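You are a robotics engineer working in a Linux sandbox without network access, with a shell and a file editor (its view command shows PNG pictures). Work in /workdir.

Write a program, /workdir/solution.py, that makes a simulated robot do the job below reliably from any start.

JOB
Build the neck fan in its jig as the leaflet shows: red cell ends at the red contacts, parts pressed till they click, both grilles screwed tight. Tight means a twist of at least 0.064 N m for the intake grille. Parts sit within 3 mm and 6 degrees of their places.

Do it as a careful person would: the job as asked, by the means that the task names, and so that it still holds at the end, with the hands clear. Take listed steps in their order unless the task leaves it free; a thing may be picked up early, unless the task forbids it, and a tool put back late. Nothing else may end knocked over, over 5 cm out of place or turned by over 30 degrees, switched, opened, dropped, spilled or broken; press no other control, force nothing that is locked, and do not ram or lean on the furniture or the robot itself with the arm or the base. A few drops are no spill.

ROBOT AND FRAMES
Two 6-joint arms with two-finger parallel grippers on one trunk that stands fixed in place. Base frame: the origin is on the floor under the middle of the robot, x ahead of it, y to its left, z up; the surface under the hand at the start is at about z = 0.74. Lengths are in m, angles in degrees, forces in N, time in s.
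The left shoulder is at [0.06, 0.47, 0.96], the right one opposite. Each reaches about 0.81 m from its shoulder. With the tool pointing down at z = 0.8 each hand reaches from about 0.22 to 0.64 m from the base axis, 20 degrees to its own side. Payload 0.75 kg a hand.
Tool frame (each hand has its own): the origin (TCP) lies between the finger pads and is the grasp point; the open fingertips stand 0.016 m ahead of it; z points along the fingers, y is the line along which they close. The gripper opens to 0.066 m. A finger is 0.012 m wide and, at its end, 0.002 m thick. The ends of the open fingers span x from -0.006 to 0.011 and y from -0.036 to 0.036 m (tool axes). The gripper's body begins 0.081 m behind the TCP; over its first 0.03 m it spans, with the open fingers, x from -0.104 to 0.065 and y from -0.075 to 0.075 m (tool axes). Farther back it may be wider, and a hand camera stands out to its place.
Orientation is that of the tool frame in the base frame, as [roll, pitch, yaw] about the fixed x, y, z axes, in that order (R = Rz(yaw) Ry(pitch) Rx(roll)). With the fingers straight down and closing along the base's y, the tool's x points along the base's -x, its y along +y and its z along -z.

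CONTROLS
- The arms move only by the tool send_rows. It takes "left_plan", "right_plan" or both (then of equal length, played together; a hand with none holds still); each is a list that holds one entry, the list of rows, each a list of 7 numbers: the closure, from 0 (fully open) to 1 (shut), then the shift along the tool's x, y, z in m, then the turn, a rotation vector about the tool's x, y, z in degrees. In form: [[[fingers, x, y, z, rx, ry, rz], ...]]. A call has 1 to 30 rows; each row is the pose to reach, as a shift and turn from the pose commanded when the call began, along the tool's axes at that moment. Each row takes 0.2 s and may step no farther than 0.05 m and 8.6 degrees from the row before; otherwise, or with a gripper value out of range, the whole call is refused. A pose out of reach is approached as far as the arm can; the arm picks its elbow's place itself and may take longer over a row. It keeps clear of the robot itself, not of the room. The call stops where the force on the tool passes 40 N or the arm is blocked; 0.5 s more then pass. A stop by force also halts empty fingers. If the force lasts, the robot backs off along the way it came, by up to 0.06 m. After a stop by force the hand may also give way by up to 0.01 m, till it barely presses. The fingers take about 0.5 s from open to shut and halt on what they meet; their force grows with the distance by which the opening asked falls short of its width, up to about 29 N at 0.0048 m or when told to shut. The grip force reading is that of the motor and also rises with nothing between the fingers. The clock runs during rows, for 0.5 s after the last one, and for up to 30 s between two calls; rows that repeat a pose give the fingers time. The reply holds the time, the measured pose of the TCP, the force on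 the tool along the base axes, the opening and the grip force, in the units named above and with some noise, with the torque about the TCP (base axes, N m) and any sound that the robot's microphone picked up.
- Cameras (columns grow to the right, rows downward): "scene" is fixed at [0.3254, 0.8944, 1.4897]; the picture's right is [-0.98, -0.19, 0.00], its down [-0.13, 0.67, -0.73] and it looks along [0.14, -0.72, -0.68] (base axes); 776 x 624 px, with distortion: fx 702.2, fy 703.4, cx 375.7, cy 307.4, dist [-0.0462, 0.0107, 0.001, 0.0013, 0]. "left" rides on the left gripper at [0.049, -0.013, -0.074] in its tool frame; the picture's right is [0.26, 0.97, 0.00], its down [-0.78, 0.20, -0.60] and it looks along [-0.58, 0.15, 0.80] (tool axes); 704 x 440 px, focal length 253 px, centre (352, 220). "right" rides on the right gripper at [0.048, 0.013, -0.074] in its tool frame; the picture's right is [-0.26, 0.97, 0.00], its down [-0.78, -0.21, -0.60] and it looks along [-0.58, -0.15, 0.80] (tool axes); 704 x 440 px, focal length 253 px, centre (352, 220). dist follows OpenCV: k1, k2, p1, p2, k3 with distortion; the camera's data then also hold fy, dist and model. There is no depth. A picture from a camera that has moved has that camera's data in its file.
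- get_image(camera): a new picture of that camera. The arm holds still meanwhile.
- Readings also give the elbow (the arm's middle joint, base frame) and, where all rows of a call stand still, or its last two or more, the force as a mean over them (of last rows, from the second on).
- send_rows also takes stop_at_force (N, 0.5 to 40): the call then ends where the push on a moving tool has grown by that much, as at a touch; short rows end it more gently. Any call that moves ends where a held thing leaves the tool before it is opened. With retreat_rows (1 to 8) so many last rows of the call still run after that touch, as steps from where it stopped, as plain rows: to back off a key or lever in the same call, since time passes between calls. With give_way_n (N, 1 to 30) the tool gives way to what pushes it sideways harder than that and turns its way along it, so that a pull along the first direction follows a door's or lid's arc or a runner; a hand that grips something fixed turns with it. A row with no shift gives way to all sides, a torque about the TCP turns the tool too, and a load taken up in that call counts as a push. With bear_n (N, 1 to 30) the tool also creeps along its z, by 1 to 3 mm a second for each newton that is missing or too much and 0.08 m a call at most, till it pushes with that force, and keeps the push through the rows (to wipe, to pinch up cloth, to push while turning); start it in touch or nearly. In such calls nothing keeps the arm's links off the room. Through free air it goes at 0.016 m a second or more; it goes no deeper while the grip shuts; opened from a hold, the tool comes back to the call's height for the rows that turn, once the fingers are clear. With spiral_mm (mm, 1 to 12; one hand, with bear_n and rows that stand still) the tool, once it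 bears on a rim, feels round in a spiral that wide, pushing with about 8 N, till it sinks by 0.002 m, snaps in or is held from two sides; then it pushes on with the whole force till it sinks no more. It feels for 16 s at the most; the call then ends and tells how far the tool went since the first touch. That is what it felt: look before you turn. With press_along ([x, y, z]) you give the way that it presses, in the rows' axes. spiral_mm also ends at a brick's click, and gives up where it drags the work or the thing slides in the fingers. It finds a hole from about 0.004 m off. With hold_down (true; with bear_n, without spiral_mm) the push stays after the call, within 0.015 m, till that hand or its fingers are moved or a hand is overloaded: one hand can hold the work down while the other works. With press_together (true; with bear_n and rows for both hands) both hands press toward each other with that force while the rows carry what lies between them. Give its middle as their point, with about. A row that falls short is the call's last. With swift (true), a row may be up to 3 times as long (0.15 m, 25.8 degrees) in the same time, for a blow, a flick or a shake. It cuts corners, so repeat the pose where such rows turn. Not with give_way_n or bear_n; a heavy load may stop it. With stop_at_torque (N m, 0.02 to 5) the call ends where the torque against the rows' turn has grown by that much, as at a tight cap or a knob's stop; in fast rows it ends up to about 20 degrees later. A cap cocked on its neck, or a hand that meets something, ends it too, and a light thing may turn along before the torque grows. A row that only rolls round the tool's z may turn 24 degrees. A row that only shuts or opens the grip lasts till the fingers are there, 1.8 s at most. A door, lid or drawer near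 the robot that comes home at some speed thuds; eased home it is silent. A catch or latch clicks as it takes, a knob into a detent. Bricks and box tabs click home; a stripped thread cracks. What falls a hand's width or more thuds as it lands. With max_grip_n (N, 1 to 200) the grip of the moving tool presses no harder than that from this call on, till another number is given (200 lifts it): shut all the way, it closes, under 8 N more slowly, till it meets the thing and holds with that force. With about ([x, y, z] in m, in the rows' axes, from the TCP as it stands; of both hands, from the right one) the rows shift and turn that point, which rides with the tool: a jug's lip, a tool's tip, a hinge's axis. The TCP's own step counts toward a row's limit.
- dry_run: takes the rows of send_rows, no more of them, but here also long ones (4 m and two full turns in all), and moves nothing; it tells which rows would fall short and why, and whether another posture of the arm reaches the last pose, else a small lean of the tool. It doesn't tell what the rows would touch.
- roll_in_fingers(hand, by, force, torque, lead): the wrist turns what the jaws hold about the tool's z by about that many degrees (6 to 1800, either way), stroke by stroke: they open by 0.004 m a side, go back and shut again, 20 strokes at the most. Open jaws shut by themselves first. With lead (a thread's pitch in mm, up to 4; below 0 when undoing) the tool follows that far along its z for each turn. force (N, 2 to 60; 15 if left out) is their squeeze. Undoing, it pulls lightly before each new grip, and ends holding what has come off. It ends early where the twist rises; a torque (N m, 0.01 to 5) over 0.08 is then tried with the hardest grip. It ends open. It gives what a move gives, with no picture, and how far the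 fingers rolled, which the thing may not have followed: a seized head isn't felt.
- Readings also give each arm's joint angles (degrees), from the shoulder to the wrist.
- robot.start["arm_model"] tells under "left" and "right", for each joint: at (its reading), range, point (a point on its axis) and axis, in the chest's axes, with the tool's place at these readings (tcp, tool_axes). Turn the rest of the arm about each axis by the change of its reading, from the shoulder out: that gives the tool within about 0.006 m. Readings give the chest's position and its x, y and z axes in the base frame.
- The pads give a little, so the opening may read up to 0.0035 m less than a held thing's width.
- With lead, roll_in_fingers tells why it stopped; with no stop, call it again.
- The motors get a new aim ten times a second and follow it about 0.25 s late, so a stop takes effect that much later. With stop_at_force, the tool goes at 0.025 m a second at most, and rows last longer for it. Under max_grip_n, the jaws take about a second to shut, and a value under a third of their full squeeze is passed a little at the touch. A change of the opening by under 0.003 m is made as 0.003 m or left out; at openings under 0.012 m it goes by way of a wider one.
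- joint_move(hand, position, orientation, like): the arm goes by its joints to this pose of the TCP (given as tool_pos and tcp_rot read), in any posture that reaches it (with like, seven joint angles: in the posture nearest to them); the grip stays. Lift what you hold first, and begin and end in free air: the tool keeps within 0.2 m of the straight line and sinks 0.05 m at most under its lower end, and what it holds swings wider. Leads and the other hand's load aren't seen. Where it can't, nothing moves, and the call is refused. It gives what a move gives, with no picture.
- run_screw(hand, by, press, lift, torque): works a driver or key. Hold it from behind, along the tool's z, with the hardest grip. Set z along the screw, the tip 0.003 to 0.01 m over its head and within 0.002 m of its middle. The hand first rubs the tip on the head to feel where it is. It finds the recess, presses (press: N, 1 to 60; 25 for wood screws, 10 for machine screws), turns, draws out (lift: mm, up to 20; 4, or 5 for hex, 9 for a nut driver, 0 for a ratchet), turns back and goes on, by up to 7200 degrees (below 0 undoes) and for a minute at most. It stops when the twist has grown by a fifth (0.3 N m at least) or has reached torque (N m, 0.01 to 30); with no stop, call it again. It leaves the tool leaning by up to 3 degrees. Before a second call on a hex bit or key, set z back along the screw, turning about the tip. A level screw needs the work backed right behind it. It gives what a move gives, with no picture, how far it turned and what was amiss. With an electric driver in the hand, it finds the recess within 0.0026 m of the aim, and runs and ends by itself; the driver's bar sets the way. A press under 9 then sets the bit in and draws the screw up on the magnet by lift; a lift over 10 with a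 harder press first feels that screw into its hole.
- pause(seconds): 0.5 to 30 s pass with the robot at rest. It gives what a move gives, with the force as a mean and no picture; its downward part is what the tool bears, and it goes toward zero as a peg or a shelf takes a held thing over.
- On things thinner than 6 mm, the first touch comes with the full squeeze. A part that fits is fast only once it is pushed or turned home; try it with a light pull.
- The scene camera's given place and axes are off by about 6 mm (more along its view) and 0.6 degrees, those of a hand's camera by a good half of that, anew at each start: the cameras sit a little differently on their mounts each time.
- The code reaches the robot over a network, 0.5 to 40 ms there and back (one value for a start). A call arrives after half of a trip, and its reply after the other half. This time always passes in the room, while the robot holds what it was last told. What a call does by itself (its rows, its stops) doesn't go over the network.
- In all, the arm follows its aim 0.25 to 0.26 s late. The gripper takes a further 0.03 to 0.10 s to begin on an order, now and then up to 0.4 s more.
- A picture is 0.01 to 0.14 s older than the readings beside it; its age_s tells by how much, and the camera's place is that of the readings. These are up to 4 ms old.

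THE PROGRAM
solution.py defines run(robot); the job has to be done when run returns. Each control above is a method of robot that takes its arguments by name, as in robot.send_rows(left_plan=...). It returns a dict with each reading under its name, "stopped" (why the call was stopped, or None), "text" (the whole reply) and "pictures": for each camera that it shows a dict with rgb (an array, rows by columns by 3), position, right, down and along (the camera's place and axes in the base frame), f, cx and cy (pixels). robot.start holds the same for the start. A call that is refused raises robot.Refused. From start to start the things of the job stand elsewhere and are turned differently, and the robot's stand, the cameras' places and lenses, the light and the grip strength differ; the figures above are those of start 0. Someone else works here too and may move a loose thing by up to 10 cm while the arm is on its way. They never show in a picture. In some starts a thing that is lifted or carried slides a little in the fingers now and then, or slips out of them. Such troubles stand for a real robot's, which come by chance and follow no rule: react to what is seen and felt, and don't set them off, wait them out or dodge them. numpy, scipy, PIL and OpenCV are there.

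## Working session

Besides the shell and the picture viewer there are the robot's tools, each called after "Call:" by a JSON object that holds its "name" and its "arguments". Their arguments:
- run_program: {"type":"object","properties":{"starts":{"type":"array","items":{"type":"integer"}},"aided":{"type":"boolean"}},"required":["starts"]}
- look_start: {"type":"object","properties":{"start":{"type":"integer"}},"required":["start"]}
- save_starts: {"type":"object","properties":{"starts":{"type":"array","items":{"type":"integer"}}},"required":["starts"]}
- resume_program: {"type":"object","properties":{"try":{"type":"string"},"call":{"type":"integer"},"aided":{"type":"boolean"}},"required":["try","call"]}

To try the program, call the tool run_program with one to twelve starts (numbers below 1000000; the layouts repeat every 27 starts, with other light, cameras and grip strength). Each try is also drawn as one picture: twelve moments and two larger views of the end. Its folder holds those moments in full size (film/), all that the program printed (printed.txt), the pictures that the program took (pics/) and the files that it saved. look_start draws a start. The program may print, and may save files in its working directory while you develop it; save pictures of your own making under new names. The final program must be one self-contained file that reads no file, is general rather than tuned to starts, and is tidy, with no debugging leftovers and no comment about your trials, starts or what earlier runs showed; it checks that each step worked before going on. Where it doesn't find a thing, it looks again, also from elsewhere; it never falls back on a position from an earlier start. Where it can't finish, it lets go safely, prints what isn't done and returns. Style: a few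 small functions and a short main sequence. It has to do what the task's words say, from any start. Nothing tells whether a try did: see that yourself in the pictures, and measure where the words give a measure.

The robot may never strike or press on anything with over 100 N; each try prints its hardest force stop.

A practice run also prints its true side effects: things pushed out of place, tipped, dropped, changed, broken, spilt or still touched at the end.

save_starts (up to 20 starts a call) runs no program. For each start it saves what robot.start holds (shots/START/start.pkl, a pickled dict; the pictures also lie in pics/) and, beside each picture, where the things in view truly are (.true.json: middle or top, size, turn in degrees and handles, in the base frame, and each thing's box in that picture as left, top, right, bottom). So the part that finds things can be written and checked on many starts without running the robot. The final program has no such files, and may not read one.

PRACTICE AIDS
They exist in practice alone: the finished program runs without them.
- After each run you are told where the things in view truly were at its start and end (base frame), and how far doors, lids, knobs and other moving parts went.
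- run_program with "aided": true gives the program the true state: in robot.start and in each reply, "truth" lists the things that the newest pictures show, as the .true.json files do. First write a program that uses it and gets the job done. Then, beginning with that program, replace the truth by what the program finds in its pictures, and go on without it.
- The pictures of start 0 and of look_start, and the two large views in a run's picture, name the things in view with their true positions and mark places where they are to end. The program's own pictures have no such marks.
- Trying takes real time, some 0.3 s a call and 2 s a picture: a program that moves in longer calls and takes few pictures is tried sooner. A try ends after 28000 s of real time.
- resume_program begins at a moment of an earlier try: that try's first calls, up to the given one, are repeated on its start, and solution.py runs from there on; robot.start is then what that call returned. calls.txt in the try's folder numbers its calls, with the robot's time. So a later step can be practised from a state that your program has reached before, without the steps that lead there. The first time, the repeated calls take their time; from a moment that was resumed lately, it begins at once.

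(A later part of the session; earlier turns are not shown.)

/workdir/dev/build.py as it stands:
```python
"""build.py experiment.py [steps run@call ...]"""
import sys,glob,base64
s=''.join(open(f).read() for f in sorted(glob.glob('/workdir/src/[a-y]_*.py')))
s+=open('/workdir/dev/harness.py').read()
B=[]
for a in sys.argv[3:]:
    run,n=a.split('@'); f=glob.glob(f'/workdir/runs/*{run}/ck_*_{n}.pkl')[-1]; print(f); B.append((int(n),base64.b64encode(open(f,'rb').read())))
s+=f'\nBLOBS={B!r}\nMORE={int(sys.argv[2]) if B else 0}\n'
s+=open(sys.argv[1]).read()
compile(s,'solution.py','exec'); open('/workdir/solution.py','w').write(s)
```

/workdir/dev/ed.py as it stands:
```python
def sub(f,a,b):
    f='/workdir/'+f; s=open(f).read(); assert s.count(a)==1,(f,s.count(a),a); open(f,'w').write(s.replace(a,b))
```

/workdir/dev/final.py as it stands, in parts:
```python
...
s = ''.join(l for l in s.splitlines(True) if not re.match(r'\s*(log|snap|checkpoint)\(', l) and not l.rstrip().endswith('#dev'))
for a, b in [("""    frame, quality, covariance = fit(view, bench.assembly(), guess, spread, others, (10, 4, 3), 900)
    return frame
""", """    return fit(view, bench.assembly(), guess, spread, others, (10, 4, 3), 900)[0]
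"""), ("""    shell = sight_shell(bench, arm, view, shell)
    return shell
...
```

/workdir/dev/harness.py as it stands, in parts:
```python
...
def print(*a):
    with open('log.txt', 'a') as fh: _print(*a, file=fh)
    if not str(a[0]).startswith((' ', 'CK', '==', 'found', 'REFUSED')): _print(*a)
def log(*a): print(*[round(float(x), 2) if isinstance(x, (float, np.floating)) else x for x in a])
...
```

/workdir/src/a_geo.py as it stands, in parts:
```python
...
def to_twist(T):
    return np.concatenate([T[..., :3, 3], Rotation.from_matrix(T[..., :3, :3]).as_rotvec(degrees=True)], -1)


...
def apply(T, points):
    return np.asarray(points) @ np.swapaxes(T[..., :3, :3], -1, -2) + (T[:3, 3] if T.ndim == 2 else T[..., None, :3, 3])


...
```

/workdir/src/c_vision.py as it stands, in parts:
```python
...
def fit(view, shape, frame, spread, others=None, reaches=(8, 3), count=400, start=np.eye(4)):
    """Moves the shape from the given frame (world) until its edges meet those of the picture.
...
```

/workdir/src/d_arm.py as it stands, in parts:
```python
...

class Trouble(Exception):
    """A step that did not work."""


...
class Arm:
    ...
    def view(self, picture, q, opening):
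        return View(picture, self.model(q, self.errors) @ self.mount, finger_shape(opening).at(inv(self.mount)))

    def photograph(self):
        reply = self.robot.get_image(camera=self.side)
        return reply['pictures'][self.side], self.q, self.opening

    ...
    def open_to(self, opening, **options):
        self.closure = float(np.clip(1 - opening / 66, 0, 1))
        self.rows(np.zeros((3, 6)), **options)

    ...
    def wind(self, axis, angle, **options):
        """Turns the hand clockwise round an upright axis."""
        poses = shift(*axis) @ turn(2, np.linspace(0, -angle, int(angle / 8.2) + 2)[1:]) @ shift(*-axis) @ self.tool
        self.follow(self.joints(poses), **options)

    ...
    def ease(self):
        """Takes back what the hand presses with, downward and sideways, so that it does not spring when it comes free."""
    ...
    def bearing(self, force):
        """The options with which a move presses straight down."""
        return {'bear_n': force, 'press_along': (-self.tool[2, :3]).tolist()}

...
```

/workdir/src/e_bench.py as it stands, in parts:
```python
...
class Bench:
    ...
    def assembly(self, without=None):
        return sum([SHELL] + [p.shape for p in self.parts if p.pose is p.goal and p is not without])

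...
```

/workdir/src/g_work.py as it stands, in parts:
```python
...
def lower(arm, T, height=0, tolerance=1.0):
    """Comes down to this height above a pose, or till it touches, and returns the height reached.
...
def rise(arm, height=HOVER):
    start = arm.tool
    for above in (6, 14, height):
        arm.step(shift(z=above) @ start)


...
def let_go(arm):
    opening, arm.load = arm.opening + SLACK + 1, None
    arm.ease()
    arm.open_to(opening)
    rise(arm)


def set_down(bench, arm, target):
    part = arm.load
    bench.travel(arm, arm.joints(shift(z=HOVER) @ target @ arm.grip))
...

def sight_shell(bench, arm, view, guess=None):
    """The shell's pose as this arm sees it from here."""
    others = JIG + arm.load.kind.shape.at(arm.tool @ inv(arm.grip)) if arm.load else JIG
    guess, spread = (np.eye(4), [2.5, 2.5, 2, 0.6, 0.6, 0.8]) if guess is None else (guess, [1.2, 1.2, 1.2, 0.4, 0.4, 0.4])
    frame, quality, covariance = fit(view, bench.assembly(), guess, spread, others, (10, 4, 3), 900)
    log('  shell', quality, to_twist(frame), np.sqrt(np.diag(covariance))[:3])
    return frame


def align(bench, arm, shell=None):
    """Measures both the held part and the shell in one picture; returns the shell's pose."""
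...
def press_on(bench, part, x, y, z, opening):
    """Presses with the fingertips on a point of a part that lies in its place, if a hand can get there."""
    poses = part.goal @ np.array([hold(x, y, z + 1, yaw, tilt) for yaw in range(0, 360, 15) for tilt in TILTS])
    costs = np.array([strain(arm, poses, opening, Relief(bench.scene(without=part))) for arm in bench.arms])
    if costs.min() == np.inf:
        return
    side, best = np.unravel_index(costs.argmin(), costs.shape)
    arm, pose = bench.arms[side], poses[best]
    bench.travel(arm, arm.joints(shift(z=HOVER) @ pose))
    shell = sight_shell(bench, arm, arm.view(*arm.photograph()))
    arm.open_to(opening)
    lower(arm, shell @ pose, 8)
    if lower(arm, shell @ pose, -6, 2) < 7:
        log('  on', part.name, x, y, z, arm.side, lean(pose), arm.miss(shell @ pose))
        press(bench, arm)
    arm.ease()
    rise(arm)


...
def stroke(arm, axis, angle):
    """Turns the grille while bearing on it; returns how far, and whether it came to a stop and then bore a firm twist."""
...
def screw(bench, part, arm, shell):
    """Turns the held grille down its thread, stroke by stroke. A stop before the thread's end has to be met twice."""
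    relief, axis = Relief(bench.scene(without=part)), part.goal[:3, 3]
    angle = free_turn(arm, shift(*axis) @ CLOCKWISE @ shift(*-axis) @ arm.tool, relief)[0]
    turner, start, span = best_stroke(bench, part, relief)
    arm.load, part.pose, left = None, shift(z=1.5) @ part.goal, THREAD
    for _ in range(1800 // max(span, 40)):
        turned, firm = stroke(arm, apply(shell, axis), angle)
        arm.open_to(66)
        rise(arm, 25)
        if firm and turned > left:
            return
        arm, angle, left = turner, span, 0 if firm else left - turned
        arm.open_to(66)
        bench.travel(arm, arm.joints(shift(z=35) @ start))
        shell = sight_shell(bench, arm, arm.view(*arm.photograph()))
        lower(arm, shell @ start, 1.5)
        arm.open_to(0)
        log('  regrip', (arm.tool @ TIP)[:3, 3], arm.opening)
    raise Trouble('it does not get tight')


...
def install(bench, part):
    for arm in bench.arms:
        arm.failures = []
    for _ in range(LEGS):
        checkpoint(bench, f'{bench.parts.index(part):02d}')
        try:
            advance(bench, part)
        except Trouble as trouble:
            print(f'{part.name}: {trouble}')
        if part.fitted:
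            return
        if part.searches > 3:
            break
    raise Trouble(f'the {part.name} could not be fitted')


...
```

```bash
cd /workdir; cat src/e_bench.py
```

```text
# ---------------------------------------------------------------- the bench and the ways across it

HOVER = 65  # the height from which the hand comes down
PLAY, SLACK = 10, 7  # how much wider than a part the fingers open, to pick it up and to let it go
TOUCH, PUSH = 4.5, 33  # the force that counts as a touch, and the hardest push
FIRM = 0.3  # the twist (N m) at which a grille is tight for sure, whatever the joints' friction adds
THREAD = 1000  # the least turn that brings a grille down its thread
SURE = 0.36  # the score above which a find of the survey needs no closer look
FAINT, CLEAR = 0.03, 0.075  # the scores above which a lost part may be there, and is
LEGS = 14  # how often a part may be picked up
CLOCKWISE = turn(2, np.arange(0, -360, -10))
SLIDES = [shift(x) for x in (0, 4, -4, 8, -8)] + [turn(1, 15), turn(1, -15)]  # how a part may move in the grip
Leg = collections.namedtuple('Leg', 'arm source grip width target final')


class Part:
    """A part with its place in the shell.

    While it is lost it has no pose, only a trail of where it last was. Decoys are poses at which it was wrongly seen.
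    """

    def __init__(self, name, *place):
        self.name, self.kind, self.goal = name, KINDS[name], shift(*place)
        self.pose, self.trail, self.decoys, self.searches, self.fitted = None, [], [], 0, False

    @property
    def shape(self):
        return self.kind.shape.at(self.pose)

    def lose(self):
        self.pose, self.trail = None, [(self.pose @ self.kind.middle)[:2, 3]]


class Relief:
    """The heights of whatever stands on the table, grown sideways by 1, 6 and 15 mm."""

    def __init__(self, shape):
        heights = from_above(shape, LOW, HIGH, 1)[0].copy()
        self.fine, self.near, self.wide = (cv2.dilate(heights, np.ones((2 * r + 1, 2 * r + 1))) for r in (1, 6, 15))

    def gap(self, heights, points):
        """The least height of each set of points above the relief."""
        return (points[..., 2] - heights[cells(points, 1)]).min(-1)


def strain(arm, poses, opening, relief):
    """How awkward each of these tool poses is to come down to; infinite if out of reach or obstructed."""
    q, cost = arm.joints(poses), np.full(poses.shape[:-2], np.inf)
    ok = arm.reaches(poses) & arm.reaches(shift(z=HOVER) @ poses)
    T, (tips, body) = poses[ok], hand_points(opening)
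    room, tips = relief.gap(relief.wide, apply(T, body)), apply(T, tips)
    gaze = np.degrees(np.arccos(-T[:, 2, :3] @ unit(TIP[:3, 3] - arm.mount[:3, 3])))
    stretch = np.maximum((q[ok][:, [1, 2, 4]] - [60, 55, 32]) / [4, -20, -10], 0)
    posture = (lean(T) / 25) ** 2 + (gaze / 55) ** 4 + (stretch ** 2).sum(1) + (q[ok][:, 5] / 160) ** 4
    crowding = 1.5 * (relief.gap(relief.near, tips) < 0) + np.clip(1 - room / 25, 0, 1)
    for failed in arm.failures:
        posture += (norm((T - failed)[:, :3, 3], axis=1) < 30) * np.where((T * failed)[:, :3, :3].sum((1, 2)) > 2.7, 3, 1)
    cost[ok] = np.where((relief.gap(relief.fine, tips) > 0.3) & (room > 5), posture + crowding, np.inf)
    return cost


def cheapest(arms, kind, holds, sources, targets, onward, relief):
    """For each source pose, the cost of the best leg to any target plus its onward cost; and that leg for the first."""
    costs, best, final = np.full(len(sources), np.inf), None, onward.max() == 0
    near = np.argsort(onward)[:300]
    ends, awry = targets[near, None] @ kind.spins, np.r_[[0] * len(kind.spins), 3 + np.abs(kind.skews) / 6]
    for arm, (grip, width) in itertools.product(arms, holds):
        pinch = shift(*(grip @ TIP)[:3, 3])
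        starts = sources[:, None] @ np.r_[kind.spins, pinch @ turn(2, kind.skews) @ inv(pinch)]
        shaky = 5 * (width < 6) + apart(pinch, kind.middle) / 20
        placing = (1 if final else 0.5) * strain(arm, ends @ grip, width + SLACK, relief) + onward[near, None] + shaky
        if placing.min() < costs.max():
            picking = 0.5 * strain(arm, starts @ grip, width + PLAY, relief) + awry
            if picking[0].min() + placing.min() < costs[0]:
                best = Leg(arm, starts[0, picking[0].argmin()], grip, width, ends.reshape(-1, 4, 4)[placing.argmin()], final)
            costs = np.minimum(costs, picking.min(1) + placing.min())
    return costs, best


class Bench:
    """All that is known of the work place. Bare marks the free table top, in squares of 4 mm."""

    def __init__(self, robot):
        self.sounds = collections.Counter()
        self.arms = [Arm(robot, side, self.sounds) for side in SIGN]
        self.parts = [Part(*step) for step in STEPS]
        self.furniture, self.bare = JIG, None

    @property
    def clicked(self):
        """Whether the part that is being fitted has clicked home, and all that popped out has clicked again."""
        return self.sounds['snap'] - self.sounds['pop'] > sum(p.fitted and p.name != 'grille' for p in self.parts)

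    def scene(self, without=None):
        return sum([self.furniture, SHELL] + [p.shape for p in self.parts if p.pose is not None and p is not without])

    def assembly(self, without=None):
        return sum([SHELL] + [p.shape for p in self.parts if p.pose is p.goal and p is not without])

    def spots(self, kind, period, relief):
        """Poses on the table in which a part has room around it: the roomiest in each square of 48 mm."""
        room = 4 * cv2.distanceTransform(np.uint8(self.bare & (relief.fine[::4, ::4] == 0)), cv2.DIST_L2, 5)
        outline = np.unique(np.round(np.r_[kind.shape.faces.mean(1), kind.shape.faces[:, 0]] * [1, 1, 0] / 6) * 6, axis=0)
        squares = np.array([[shift(x + dx, y + dy) for dx in (0, 12, -12, 24) for dy in (0, 12, -12, 24)]
                            for x in range(-168, 220, 48) for y in range(-432, 433, 48)])
        spots = []
        for yaw in range(0, period or 1, 30):
            least = np.minimum(room[cells(apply(squares @ turn(2, yaw), outline), 4)].min(-1), 32)
            spots.append(squares[np.arange(len(squares)), least.argmax(1)][least.max(1) >= 12] @ turn(2, yaw))
        return np.concatenate(spots)

    def route(self, part):
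        """The next leg of the part's best way: straight to its place, or by way of free spots on the table."""
        kind, relief, stages = part.kind, Relief(self.scene(without=part)), part.kind.stages(part.pose)
        spots = self.spots(kind, 360 if len(stages) > 3 else kind.period, relief)
        onward, legs = np.zeros(1), []
        for holds, release, rest in stages:
            costs, leg = cheapest(self.arms, kind, holds, np.r_[[part.pose], spots @ rest],
                                  spots @ release if legs else part.goal[None], onward, relief)
            onward = np.minimum(costs[1:] + 1.5, onward if legs and release is rest else np.inf)
            legs.append((costs[0], leg))
            cost, leg = min(legs, key=lambda item: item[0])
            if cost <= onward.min(initial=np.inf):
                break
        if leg is None:
            part.lose()
            raise Trouble('no hand can take it to its place')
        self.cost = cost  #dev
        return leg

    def travel(self, arm, goal):
        """Goes to these joint angles by the most direct way that clears everything; the other arm stands aside."""
        for other in self.arms:
            if other is not arm and np.abs(other.q - PARKED).max() > 10:
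                self.travel_alone(other, PARKED)
        self.travel_alone(arm, goal)

    def travel_alone(self, arm, goal):
        relief, points = Relief(self.scene()), np.concatenate(hand_points(arm.opening))[::2]
        if arm.load:
            points = np.r_[points, apply(inv(arm.grip), arm.load.kind.shape.faces.mean(1))]

        def room(path):
            qs = np.concatenate([np.linspace(a, b, 25) for a, b in zip([arm.q] + path, path)])
            return min(relief.gap(relief.wide, apply(arm.model(qs, arm.errors), points)).min(), 18)
        ends = np.array([arm.q, goal])
        raised = [arm.joints(shift(z=z) @ arm.model(ends, arm.errors)).clip(LOWEST, HIGHEST) for z in (30, 80)]
        tucked = np.where([1, 0, 0, 1, 0, 1], ends, PARKED)
        for q in max(([*way, goal] for way in [[], *raised, tucked]), key=room):
            for stage in np.linspace(arm.q, q, int(np.abs(q - arm.q).max() / 60) + 2)[1:]:
                arm.swing(stage)

    def look_at(self, arm, target, distance=310, yaws=range(-60, 61, 20), unlike=()):
        """A shot of a point from the handiest pose unlike those of the given views, or None if there is no such pose."""
        poses = np.array([arm.aim(np.array(target), distance, yaw, tilt) for yaw in yaws for tilt in (-15, 0, 15, 30, 45)])
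        cost = strain(arm, shift(z=-40) @ poses, 66, Relief(self.scene()))
        for view in unlike:
            cost += 10 * np.maximum(0.7 - norm(unit((poses @ arm.mount)[:, :3, 3] - target) - unit(view.pose[:3, 3] - target), axis=1), 0)
        if cost.min() < np.inf:
            self.travel(arm, arm.joints(poses[cost.argmin()]))
            if arm.closure:
                arm.open_to(66)
            return arm.photograph()
```

```bash
cd /workdir; cat src/f_survey.py; cat src/a_geo.py | head -40
```

```text
# ---------------------------------------------------------------- looking around

def sight_jig(arm, shot):
    """Looks for the jig in a shot, and corrects the arm's model by it."""
    view, jig = arm.view(*shot), JIG + SHELL
    guesses = [np.eye(4)] + [pose for _, pose in search(view, jig, 360, covered(view, None), (80, 0), 260)[:2]]
    frame, quality, covariance = max((fit(view, jig, guess, [20, 20, 10, 4, 4, 4], reaches=(20, 10, 4, 3), count=800)
                                      for guess in guesses), key=lambda result: result[1])
    if quality > 0.72:
        if not arm.sightings:
            arm.stand = inv(level(frame)) @ arm.stand
        arm.learn(shot[1], inv(frame) @ view.pose, covariance)


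def calibrate(bench, arm):
    """Finds the jig and takes it in from several sides; returns the shots."""
    shots, s = [], SIGN[arm.side]
    for x, y in ((40, 0), (40, 150), (40, -150), (-60, 0), (120, 0)):
        if not arm.sightings:
            shots.append(bench.look_at(arm, (x, y, 0), 350, [20 * s]))
            if shots[-1]:
                sight_jig(arm, shots[-1])
    for x, yaw, distance in ((70, 0, 330), (70, 70, 270), (70, -50, 270), (60, 30, 220), (100, 100, 330), (40, -20, 250)):
        if 0 < len(arm.sightings) < 5:
            shots.append(bench.look_at(arm, (x, -20 * s, 0), distance, [yaw * s]))
            if shots[-1]:
                sight_jig(arm, shots[-1])
    if len(arm.sightings) < 2:
        raise Trouble('the jig was not found')
    return [arm.view(*shot) for shot in shots if shot]


def find_furniture(bench, views):
    """The jig, the robot's trunk and the leaflet."""
    top, foot = mosaic(views), patch(oblong(60, 420, 30), 0, WHITE) + patch(oblong(110, 470, 5), -0.02, TABLE)
    guesses = [pose for _, pose in search(top, foot, 96, top.rgb.max(2) == 0, (330, 0), 150)[:2]]
    fits = [fit(view, LEAFLET, guess, [15, 15, 0.5, 0.1, 0.1, 4], reaches=(15, 6, 3)) for view in views for guess in guesses]
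    sure = [(np.trace(covariance) / quality ** 8, k) for k, (_, quality, covariance) in enumerate(fits) if quality > 0.7]
    leaflet = [fits[min(sure)[1]][0]] if sure else guesses
    trunk = prism(oblong(300, 1300, 28), 0, 90, DARK).at(level(from_twist(bench.arms[0].errors[6:12]) @ bench.arms[0].stand))
    return sum([JIG, trunk] + [LEAFLET.at(pose) for pose in leaflet])


def find_bare(bench, views):
    """Where the table is green, or is covered only by a part that will leave nothing behind."""
    red, green, blue = np.moveaxis(mosaic(views).rgb[::-1], -1, 0)
    bare = cv2.morphologyEx(np.uint8((green > red + 10) & (green > blue - 5)), cv2.MORPH_CLOSE, np.ones((5, 5))) > 0
    parts = sum([JIG] + [p.shape for p in bench.parts if p.pose is not None and p.name != 'cell'])
    bare = cv2.morphologyEx(np.uint8(bare | (Relief(parts).wide[::4, ::4] > 0)), cv2.MORPH_OPEN, np.ones((5, 5)))
    regions = cv2.connectedComponents(bare)[1]
    return regions == regions[cells(np.zeros(2), 4)]


def overlaps(name, pose, other_name, other_pose):
    """Whether two finds are too close to be two things."""
    a, b = (apply(T, KINDS[n].shape.faces.mean(1)[::3])[:, :2] for n, T in ((name, pose), (other_name, other_pose)))
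    return any(cv2.pointPolygonTest(cv2.convexHull(np.float32(p)), q.mean(0).tolist(), True) > -3 for p, q in ((a, b), (b, a)))


def finds_in(bench, view, names, centre=None, radius=280):
    """Whatever the view shows of these kinds of part, within the arms' reach."""
    if centre is None:
        ray = view.pose[:3, :3] @ [0, -0.3, 1]
        centre = (view.pose[:3, 3] - ray * view.pose[2, 3] / ray[2])[:2]
    hidden = covered(view, bench.furniture)
    return [find for name in names for find in detect(view, name, hidden, centre, radius)
            if find[0] > 0.05 and abs(find[2][1, 3] - bench.arms[0].stand[1, 3]) < 640]


def distinct(finds, name):
    """The finds of this name that are the best of all at their places, the best first."""
    kept = []
    for find in sorted(finds, key=lambda find: -find[0] - KINDS[find[1]].radius / 1000):
        if not any(overlaps(*find[1:], *other[1:]) for other in kept):
            kept.append(find)
    return [find for find in kept if find[1] == name]


def shoot(bench, place, distance, unlike=()):
    """A list with one view of a place from about this distance, by the nearer arm if it can; empty if neither can."""
    arms = sorted(bench.arms, key=lambda arm: apart(shift(*place), arm.stand @ shift(60, -470 * SIGN[arm.side])))
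    for more, arm in itertools.product((0, 70, 140), arms):
        shot = bench.look_at(arm, (*place, 0), distance + more, range(-120, 121, 20), unlike)
        if shot:
            view = arm.view(*shot)
            frame, quality, _ = fit(view, JIG + bench.assembly(), np.eye(4), [2.5, 2.5, 2, 0.5, 0.5, 0.6], None, (10, 4, 3), 900)
            view.pose = inv(frame) @ view.pose if quality > 0.6 else view.pose
            return [view]
    return []


def survey(bench, views):
    """Adds views of the whole table to the given ones, and gives a pose to each part that they show."""
    for arm in bench.arms[::-1]:
        for x, y in ((-140, 110), (0, 220), (170, 230), (200, 420), (40, 420), (-120, 380)):
            shot = bench.look_at(arm, (x, -y * SIGN[arm.side], 0))
            views += [arm.view(*shot)] if shot else []
    finds = [find for view in views for find in finds_in(bench, view, KINDS)]
    for name in KINDS:
        parts = [part for part in bench.parts if part.name == name]
        for score, _, pose in distinct(finds, name)[:len(parts) + 5]:
            if score < SURE and sum(find[0] > SURE for find in distinct(finds, name)) < len(parts):
                finds += [find for view in shoot(bench, pose[:2, 3], 190) for find in finds_in(bench, view, [name], pose[:2, 3], 120)]
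        poses = [pose for score, _, pose in distinct(finds, name) if score > 0.2][:len(parts)]
        for part, pose in zip(parts, sorted(poses, key=lambda pose: -pose[1, 3])):
            part.pose = pose
            log('found', name, to_twist(pose)[[0, 1, 2, 5]], [round(f[0], 2) for f in finds if f[2] is pose])


def make_out(bench, part, views, field):
    """The score and the middle's pose of whatever in these views is most like the part, however it lies."""
    kind, scene = part.kind, bench.scene()
    clues, shape, finds = [Clues(view, scene + TOP, field) for view in views], kind.shape.at(inv(kind.middle)), []
    twins = [other.pose @ kind.middle for other in bench.parts if other.kind is kind and other.pose is not None]
    for pose in [*guess_poses(clues, kind), *(find[2] @ kind.middle for find in finds_in(bench, views[0], [part.name]))]:
        qualities = []
        for view in views * 2:
            pose, quality, _ = fit(view, shape, pose, [1.5, 1.5, 1.5, 4, 4, 4], scene, (6, 3), 200)
            qualities.append(quality)
        doubts = (pose[2, 2] < -0.7) + sum(apart(pose, other) < 15 for other in part.decoys + twins * 5)
        finds.append((np.mean(qualities) ** 2 * support(clues, kind, pose[None])[0] * 0.6 ** doubts, pose))
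    return max(finds, key=lambda find: find[0])


def examine(bench, part, spot, field):
    """Looks closely at a spot from two sides; returns the score and the pose of the part if it is there."""
    views = shoot(bench, spot, 180)
    views += shoot(bench, spot, 180, views)
    if not views:
        return 0, None
    checkviews(bench, part, views)  #dev
    score, pose = make_out(bench, part, views, field & (norm(SQUARES - spot, axis=2) < part.kind.radius + 50))
    if part.name in ('grille', 'button') and lean(pose) < 30:
        pose = pose if pose[2, 2] > 0 else pose @ turn(0, 180)
        pose = pose @ turn(0, 180 * all(holed(view, pose @ part.kind.middle) for view in views))
    pose = pose @ inv(part.kind.middle)
    flat = level(pose) @ part.kind.rests[-1]
    log('  closer', score, to_twist(pose))
    snap(views[0], [part.kind.shape.at(pose)], (pose @ part.kind.middle)[:3, 3], text=f'closer {score:.2f}')
    return score, flat if pose[2, 2] > 0.97 and abs(pose[2, 3] - flat[2, 3]) < 4 else pose


def hunt(bench, part):
    """Yields (score, pose) for each thing that is like a lost part: first where it last was, then all over the table."""
    trail = np.linspace(part.trail[0], part.trail[-1], int(norm(part.trail[0] - part.trail[-1]) / 150 + 1.5)) if part.trail else []
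    grid = np.array([(x, y) for y in (0, -220, 220, -420, 420) for x in (-70, 140)]) + 25 * part.searches * (-1) ** part.searches
    field = cv2.erode(cv2.morphologyEx(np.uint8(bench.bare), cv2.MORPH_CLOSE, np.ones((21, 21))), np.ones((3, 3))) > 0
    for place in [*trail, *sorted(grid, key=lambda place: norm(place - trail[0]) if part.trail else 0)]:
        views = shoot(bench, place, 270)
        checkviews(bench, part, views)  #dev
        for _ in range(2 * len(views)):
            score, pose = make_out(bench, part, views, field)
            log('  hunt', place, score, to_twist(pose))
            if score < FAINT:
                break
            yield examine(bench, part, pose[:2, 3], field)
            field &= norm(SQUARES - pose[:2, 3], axis=2) > 25


def relocate(bench, part):
    """Gives a lost part the pose of the first clear find, or else that of the best faint one."""
    best, pose = FAINT, None
    for score, found in hunt(bench, part):
        if score > best:
            best, pose = score, found
        if best > CLEAR:
            break
    part.pose, part.searches = pose, part.searches + (best <= CLEAR)
    if pose is None:
        raise Trouble('it was not found')


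def get_bearings(bench):
    for arm in bench.arms:
        arm.swing(PARKED)
    views = []
    for arm in bench.arms:
        for swing in (0, 25, 50):
            if arm.find_mount():
                break
            arm.swing(PARKED + [swing, 10, -10, 0, 0, 0])
        arm.stand = bench.arms[0].stand
        views += calibrate(bench, arm)
    bench.furniture = find_furniture(bench, views)
    survey(bench, views)
    bench.bare = find_bare(bench, views)
"""Builds the neck fan in its jig. Lengths are in mm and angles in degrees; z = 0 is the table top.

Parts are found by fitting small 3D models to the edges in the hand cameras' pictures. The jig
serves as the calibration target for both arms, and the fingertips for the cameras' mounts.
"""
import collections
import functools
import itertools

import cv2
import numpy as np
from numpy.linalg import inv, norm
from scipy.optimize import least_squares
from scipy.spatial.transform import Rotation


# ---------------------------------------------------------------- poses

def shift(x=0, y=0, z=0):
    T = np.eye(4)
    T[:3, 3] = x, y, z
    return T


def turn(axis, angle):
    """The turn about axis 0, 1 or 2; for an array of angles, an array of poses."""
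    angle, i, j = np.radians(angle), (axis + 1) % 3, (axis + 2) % 3
    T = np.tile(np.eye(4), np.shape(angle) + (1, 1))
    T[..., i, i] = T[..., j, j] = np.cos(angle)
    T[..., j, i], T[..., i, j] = np.sin(angle), -np.sin(angle)
    return T


def to_twist(T):
    return np.concatenate([T[..., :3, 3], Rotation.from_matrix(T[..., :3, :3]).as_rotvec(degrees=True)], -1)


def from_twist(v):
    T = shift(*v[:3])
    T[:3, :3] = Rotation.from_rotvec(v[3:], degrees=True).as_matrix()
```

```bash
cd /workdir; cat > /tmp/edit.py <<'EOF'
import sys; sys.path.insert(0,'/workdir/dev')
from ed import sub
sub('src/d_arm.py','''class Trouble(Exception):
    """A step that did not work."""
''','''class Failure(Exception):
    """Something that ends the job."""


class Trouble(Failure):
    """A step that did not work, and may be tried again."""
''')
sub('src/f_survey.py',"raise Trouble('the jig was not found')","raise Failure('the jig was not found')")
sub('src/g_work.py','''def sight_shell(bench, arm, view, guess=None):
    """The shell's pose as this arm sees it from here."""''','''def sight_shell(bench, arm, view, guess=None, least=0):
    """The shell's pose as this arm sees it from here; the picture has to match at least so well."""''')
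sub('src/g_work.py','''    log('  shell', quality, to_twist(frame), np.sqrt(np.diag(covariance))[:3])
    return frame
''','''    log('  shell', quality, to_twist(frame), np.sqrt(np.diag(covariance))[:3])
    if quality < least:
        raise Failure('the shell no longer lies in the jig')
    return frame
''')
sub('src/g_work.py','''    start = arm.tool
    arm.wind(axis, max(angle, 5), stop_at_torque=0.1, **arm.bearing(3))
''','''    arm.ease()
    start = arm.tool
    arm.wind(axis, max(angle, 5), stop_at_torque=0.1, **arm.bearing(3))
''') if False else None
sub('src/g_work.py','''    for _ in range(1800 // max(span, 40)):
        turned, firm = stroke(arm, apply(shell, axis), angle)
        arm.open_to(66)
''','''    arm.ease()
    for _ in range(1800 // max(span, 40)):
        turned, firm = stroke(arm, apply(shell, axis), angle) if arm.opening < 52 else (0, False)
        if not firm:
            arm.ease()
        arm.open_to(66)
''')
sub('src/g_work.py','''        shell = sight_shell(bench, arm, arm.view(*arm.photograph()))
        lower(arm, shell @ start, 1.5)''','''        shell = sight_shell(bench, arm, arm.view(*arm.photograph()), least=0.45)
        lower(arm, shell @ start, 1.5)''')
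sub('src/g_work.py',"raise Trouble(f'the {part.name} could not be fitted')","raise Failure(f'the {part.name} could not be fitted')")
sub('src/g_work.py','''    except Trouble as trouble:
        print(f'Stopped: {trouble}.')''','''    except Failure as failure:
        print(f'Stopped: {failure}.')''')
sub('dev/final.py','''[("""    frame, quality, covariance = fit(view, bench.assembly(), guess, spread, others, (10, 4, 3), 900)
    return frame
""", """    return fit(view, bench.assembly(), guess, spread, others, (10, 4, 3), 900)[0]
"""),''','''[("""    frame, quality, covariance = fit(view, bench.assembly(), guess, spread, others, (10, 4, 3), 900)
""", """    frame, quality, _ = fit(view, bench.assembly(), guess, spread, others, (10, 4, 3), 900)
"""),''')
EOF
python /tmp/edit.py; python dev/final.py; grep -h "regrip" runs/04[56]_start*/printed.txt | awk '{print $NF}' | sort -n | awk '{a[NR]=$1} END{print NR, a[1], a[int(NR*0.01)+1], a[int(NR*0.5)], a[int(NR*0.99)], a[NR]}'; grep -h "stroke" runs/045_start1*/printed.txt | head -30; cat dev/sm.py
```

```text
unused in __radd__ {'zero'}
unused globals set()
undefined set()
1505 lines; longest [(130, 768), (131, 245), (131, 1130), (131, 1268), (132, 289), (132, 474), (132, 622), (134, 267), (134, 1092), (135, 305), (138, 562), (138, 982)]
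0     
import sys,re,glob
for d in sys.argv[1:]:
  for f in sorted(glob.glob(f'/workdir/runs/{d}')):
    import os
    p=f+'/log.txt' if os.path.exists(f+'/log.txt') else f+'/printed.txt'
    print('#####',f.split('/')[-1]); cur=''; ck=''; last=None
    for l in open(p):
        l=l.rstrip(); s=l.strip()
        if s.startswith('CK'): ck=s.split()[2]; continue
        if s.startswith('=='):
            if cur: print(cur)
            m=re.match(r'== (.*) (left|right) (FINAL|to) (\[.*?\]) from (\[.*?\]) lean (\S+) (\S+) width (\S+)',s)
            r=lambda t:','.join(str(round(float(x))) for x in t.strip('[]').split())
            cur=f'{ck} {m[1][:6]} {m[2][0].upper()} {r(m[5])}>{"F" if m[3]=="FINAL" else r(m[4])} {float(m[6]):.0f}/{float(m[7]):.0f} w{m[8]}'
        elif s.startswith('closed'): cur+=' c'+s.split()[1]
        elif s.startswith(('touch','spiral')): v=s.split('[')[1].split(']')[0].split(); cur+=f' {s[0]}({float(v[0]):.1f},{float(v[1]):.1f},{float(v[2]):.1f})'
        elif s.startswith('press'): t=s.split(); cur+=' P'+(t[-2].split('/')[-1] if len(t)>2 else '')+('!' if t[-1]=='True' else 'x')
        elif s.startswith('stroke'): cur+=' ~'+str(-round(float(s.split()[3])))
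        elif s.startswith('twist'): cur+='.'
        elif s.startswith('lies'): cur+=' '+s
        elif 'STOPPED' in s or 'REFUSED' in s: cur+=' {'+s[:110]+'}'
        elif 'heard' in s:
            if 'snap' not in s: cur+=' {'+s+'}'
        elif re.match(r'^[A-Za-z ]+: ',l) or l.startswith(('The neck','wall')):
            if s!=last: cur+=' **'+s
            last=s; continue
        else: continue
        last=None
    print(cur)
```

```bash
cd /workdir; ls runs/045_start10 | head; grep -h "regrip" runs/04[0-6]_start*/log.txt | awk '{print $NF}' | sort -n | awk '{a[NR]=$1} END{print NR, a[1], a[int(NR*0.01)+1], a[int(NR*0.5)], a[int(NR*0.99)], a[NR]}'; grep -h "regrip" runs/04[0-6]_start*/log.txt | awk '{print $NF}' | sort -n | tail -12; grep -h -B6 "regrip" runs/04[0-6]_start*/log.txt | grep shell | awk '{print $2}' | sort -n | head; grep -n "__radd__" -A3 src/*.py; grep -n "grille" src/b_models.py
```

```text
286 45.1 45.2 46.2 46.9 61.9
46.9
46.9
46.9
46.9
46.9
46.9
46.9
46.9
46.9
60.8
61.0
61.9
0.22
0.24
0.24
0.26
0.27
0.27
0.29
0.29
0.29
0.29
src/a_geo.py:87:    def __radd__(self, zero):
src/a_geo.py-88-        return self
src/a_geo.py-89-
src/a_geo.py-90-    def at(self, T):
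152:    'grille': disc(GRILLE, -1.5, 4),
170:    'grille': Fitting((7,), 4.5, []),
179:         ('socket cover', 0, 66, 17.3), ('button cover', 0, -66, 17.3), ('grille', 0, 66, 35.7), ('grille', 0, -66, 35.7),ls: cannot access 'runs/045_start10': No such file or directory
```

```bash
cd /workdir; for f in runs/04[0-6]_start*/log.txt; do awk -v f=$f '/^ *shell/{q=$2} /regrip/{print q, $NF, f}' $f; done | sort -n | head -30; ls runs | grep -E "^04[0-6]"; sed -n 140,182p src/b_models.py
```

```text
0.22 46.4 runs/042_start117/log.txt
0.24 45.4 runs/042_start117/log.txt
0.24 60.8 runs/042_start134/log.txt
0.26 45.6 runs/042_start134/log.txt
0.27 46.4 runs/042_start117/log.txt
0.27 46.8 runs/042_start117/log.txt
0.29 45.6 runs/042_start117/log.txt
0.29 46.4 runs/042_start134/log.txt
0.29 46.6 runs/042_start117/log.txt
0.29 61.9 runs/042_start117/log.txt
0.3 45.6 runs/042_start134/log.txt
0.32 45.6 runs/042_start134/log.txt
0.33 45.6 runs/042_start134/log.txt
0.6 45.5 runs/045_start161/log.txt
0.61 45.6 runs/042_start134/log.txt
0.62 46.5 runs/045_start156/log.txt
0.63 46.1 runs/045_start156/log.txt
0.63 46.2 runs/045_start138/log.txt
0.63 46.3 runs/045_start156/log.txt
0.63 46.6 runs/045_start156/log.txt
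0.64 45.1 runs/045_start161/log.txt
0.64 45.4 runs/045_start156/log.txt
0.64 46.1 runs/045_start156/log.txt
0.64 46.1 runs/045_start156/log.txt
0.64 46.5 runs/045_start161/log.txt
0.64 46.5 runs/045_start161/log.txt
0.65 45.5 runs/045_start156/log.txt
0.65 46.8 runs/045_start156/log.txt
0.66 45.9 runs/045_start138/log.txt
0.66 45.9 runs/045_start157/log.txt
040_start30
040_start31
040_start32
040_start33
040_start34
040_start35
040_start36
040_start38
041_start36
042_start108
042_start109
042_start110
042_start116
042_start117
042_start118
042_start119
042_start120
042_start130
042_start134
043_start117
044_start119
045_start135
045_start136
045_start138
045_start140
045_start143
045_start144
045_start145
045_start146
045_start149
045_start156
045_start157
045_start161
046_start0
046_start1
046_start11
046_start12
046_start13
046_start2
046_start3
046_start4
046_start5
046_start6
046_start7
046_start8
BOARD_SIDES = [(1, 108, 0.75, 3.3, 23), (1, 108, 0.75, 0.5, 23), (0, 112, 0.75, 3.3, 19.1)]
KINDS = {
    'motor': disc(MOTOR, 0, 4.5),
    'impeller': disc(IMPELLER, 0, 11),
    'cell': Kind(CELL.at(turn(1, 90)), 360, [(0, 0, -4, yaw, 18.2) for yaw in (0, 180)], rests=[shift(z=14.5), shift(z=9.1)],
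                 spins=turn(0, np.arange(-24, 25, 12)), sway=(40, 0)),
    'switch board': Kind(SWITCH, 180, [(0, 0, 4.5, yaw, 12) for yaw in (0, 90)]
                         + [(0, 0, 15, yaw, 4.1) for yaw in (30, 45, 60, 120, 135, 150)],
                         BOARD_SIDES, [shift(z=6) @ turn(1, -108) @ shift(z=-13), np.eye(4)]),
    'charge board': Kind(SOCKET, 180, [(0, 0, 7, 0, 11.3), (0, 0, 7, 90, 9.2)], BOARD_SIDES),
    'socket cover': Kind(cover_shape(oblong(5, 10.6, 119.4)), 360, COVER_PINCHES, sway=(20, 35)),
    'button cover': Kind(cover_shape(arc(3.9, x=119.4)), 360, COVER_PINCHES, sway=(20, 35)),
    'grille': disc(GRILLE, -1.5, 4),
    'pad': Kind(curved_bar((69.3, 69, 72.5), 0, 13.5, GREY, -66), 360,
                [(*arc(66, a, a, 1, -66)[0], 4 if abs(a) < 50 else 7, a + yaw, 24.2) for a in range(-60, 61, 12) for yaw in (90, -90)],
                skews=(-24, -12, 12, 24), sway=(35, 20)),
    'button': disc(BUTTON, 0, 2),
}

# How each part goes in: the heights above its place at which it meets something, the height at which it
# can come to rest before it is pressed or turned, and where fingertips can press it (x, y, z, opening).
Fitting = collections.namedtuple('Fitting', 'gates give tops')
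FITTINGS = {
    'motor': Fitting((30, 10), 4, [(0, 0, 9.5, 13)]),
    'impeller': Fitting((20,), 4, [(0, 0, 11.5, 12)]),
    'cell': Fitting((12,), 3.5, [(0, 0, 9.1, 0)]),
    'switch board': Fitting((5,), 3.5, [(0, 0, 11.5, 7.5), (0, 0, 25.6, 0)]),
    'charge board': Fitting((5,), 3.5, [(0, 0, 15.9, 4)]),
    'socket cover': Fitting((14,), 4, [(55, 0, 18.3, 0)]),
    'button cover': Fitting((12,), 4, [(55, 0, 18.3, 0)]),
    'grille': Fitting((7,), 4.5, []),
    'pad': Fitting((6,), 3, [(-5, 0, 13.5, 0), (-13, 30, 13.5, 0), (-13, -30, 13.5, 0)]),
    'button': Fitting((6,), 3.5, [(0, 0, 9.6, 0)]),
}

# The leaflet's steps: each part with its place in the shell.
STEPS = [('motor', 0, 66, 11.3), ('motor', 0, -66, 11.3), ('impeller', 0, 66, 12.8), ('impeller', 0, -66, 12.8),
         ('cell', 67.9, 66, 20.7), ('cell', 67.9, -66, 20.7),
         ('switch board', 118.8, -66, 16.1), ('charge board', 118.8, 66, 16.1),
         ('socket cover', 0, 66, 17.3), ('button cover', 0, -66, 17.3), ('grille', 0, 66, 35.7), ('grille', 0, -66, 35.7),
         ('pad', 185.6, 0, 22.5), ('button', 118.8, -66, 37)]
```

```bash
cd /workdir/dev; python build.py empty.py; cat harness.py | head -80
```

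```text
# ================= development harness
import pickle as _pk, base64 as _b64, zlib as _zl, time as _tm, io as _io
np.set_printoptions(precision=2, suppress=True, linewidth=170)
class Proxy:
    def __init__(s, r, n=0): s.r, s.n, s.start, s.Refused = r, n, r.start, r.Refused
    def __getattr__(s, k):
        f = getattr(s.r, k)
        def g(**kw):
            out = f(**kw); s.n += 1; s.last = out
            for l in out.get('text', '').split('\n'):
                if 'heard' in l and k != 'get_image': print('    [', s.n, l, ']')
            if out.get('stopped') and 'stop_at_torque' not in kw and 'spiral_mm' not in kw: print('    [', s.n, 'STOPPED', str(out['stopped'])[:200], ']')
            with open('replies.txt', 'a') as fh:
                fh.write(f"#{s.n} {k} {[(a, b) for a, b in kw.items() if 'plan' not in a and a != 'like']} " + out.get('text', '').replace('\n', ' | ') + '\n')
            if k == 'get_image':
                with open('truth.txt', 'a') as fh: fh.write(repr((s.n, kw['camera'], out.get('truth'))) + '\n')
            return out
        return g
class _P(_pk.Pickler):
    def persistent_id(s, o):
        if isinstance(o, Proxy): return 'robot'
        if isinstance(o, Kind): return 'K' + [n for n in KINDS if KINDS[n] is o][0]
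        pass
        if isinstance(o, type) and o.__name__ in ('Bench', 'Arm', 'Part', 'Shape', 'View'): return 'C' + o.__name__
def checkpoint(bench, tag):
    r = bench.arms[0].robot
    for a in bench.arms: a.reply = {k: v for k, v in a.reply.items() if k not in ('pictures', 'arm_model')}
    f = _io.BytesIO(); _P(f).dump(bench)
    open(f'ck_{tag}_{r.n}.pkl', 'wb').write(_zl.compress(f.getvalue())); print('CK', tag, r.n)
def restore(robot, blob):
    class U(_pk.Unpickler):
        def persistent_load(s, i): return robot if i == 'robot' else itertools.cycle([(60, -90), (-50, 80), (70, 70), (-40, -80)]) if i == 'cycle' else KINDS[i[1:]] if i[0] == 'K' else globals()[i[1:]]
    b = U(_io.BytesIO(_zl.decompress(_b64.b64decode(blob)))).load()
    b.gap = 0
    for a in b.arms:
        q = a.q; a.sounds = collections.Counter(); load, a.load = a.load, None; a.read(robot.start); a.load = load; b.gap += np.abs(a.q - q).max()
    if not hasattr(b, 'sounds'): b.sounds = collections.Counter(snap=sum(p.fitted and p.name != 'grille' for p in b.parts))
    for a in b.arms: a.sounds = b.sounds
    for p, st in zip(b.parts, STEPS):
        if not p.fitted: p.goal = shift(*st[1:])
        p.__dict__.setdefault('decoys', []); p.__dict__.setdefault('searches', 0)
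    return b
_shots = []
def snap(view, shapes, at, r=70, z=3, text=''):
    c = view.project(apply(inv(view.pose), np.array(at, float)))
    M = np.float32([[z, 0, z * (r - c[0])], [0, z, z * (r - c[1])]])
    img = cv2.warpAffine(np.clip(view.rgb, 0, 255).astype(np.uint8), M, (2 * r * z, 2 * r * z), flags=cv2.INTER_CUBIC)
    for k, S in enumerate(shapes):
        oth = sum([view.hand] + [O.at(inv(view.pose)) for O in shapes if O is not S])
        for p in visible_edges(view, S, inv(view.pose), oth, 1200)[1]: cv2.circle(img, tuple(np.int32(np.round(M @ [*p, 1]))), 0, [(255, 0, 255), (255, 255, 0), (0, 255, 255)][k], -1)
    cv2.putText(img, f'{len(_shots)} {text}', (3, 14), 0, .5, (255, 255, 255)); print('    snap', len(_shots)); _shots.append(1)
    cv2.imwrite(f'snap_{len(_shots) - 1:03d}.png', img[:, :, ::-1])
_print = print
def print(*a):
    with open('log.txt', 'a') as fh: _print(*a, file=fh)
    if not str(a[0]).startswith((' ', 'CK', '==', 'found', 'REFUSED')): _print(*a)
def log(*a): print(*[round(float(x), 2) if isinstance(x, (float, np.floating)) else x for x in a])
def said(arm):
    return ' | '.join(l for l in arm.reply['text'].split('\n') if not l.startswith(('left_', 'right_', 'chest', 'left joints', 'right joints')))
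_run=run
def run(robot):
    robot = Proxy(robot, 0); t0 = _tm.time(); c0 = _tm.process_time()
    if not BLOBS: _run(robot)
    else:
        robot.n, bench = min(((n, restore(robot, blob)) for n, blob in BLOBS), key=lambda x: x[1].gap); print('resumed', robot.n, bench.gap)
        try:
            for part in [p for p in bench.parts if not p.fitted][:MORE]: install(bench, part)
        except Trouble as trouble: print('Stopped', trouble)
        withdraw(bench); print('undone', [p.name for p in bench.parts if not p.fitted])
    print('wall %.0f cpu %.0f' % (_tm.time() - t0, _tm.process_time() - c0))
def checkviews(bench, part, views):
    r = bench.arms[0].robot
    for a in bench.arms: a.reply = {k: v for k, v in a.reply.items() if k not in ('pictures', 'arm_model')}
    vs = []
    for v in views:
        w = View.__new__(View); w.__dict__ = dict(v.__dict__); w.rgb = np.clip(v.rgb, 0, 255).astype(np.uint8); vs.append(w)
    f = _io.BytesIO(); _P(f).dump((bench, bench.parts.index(part), vs))
    open(f'hv_{r.n}.pkl', 'wb').write(_zl.compress(f.getvalue()))
```

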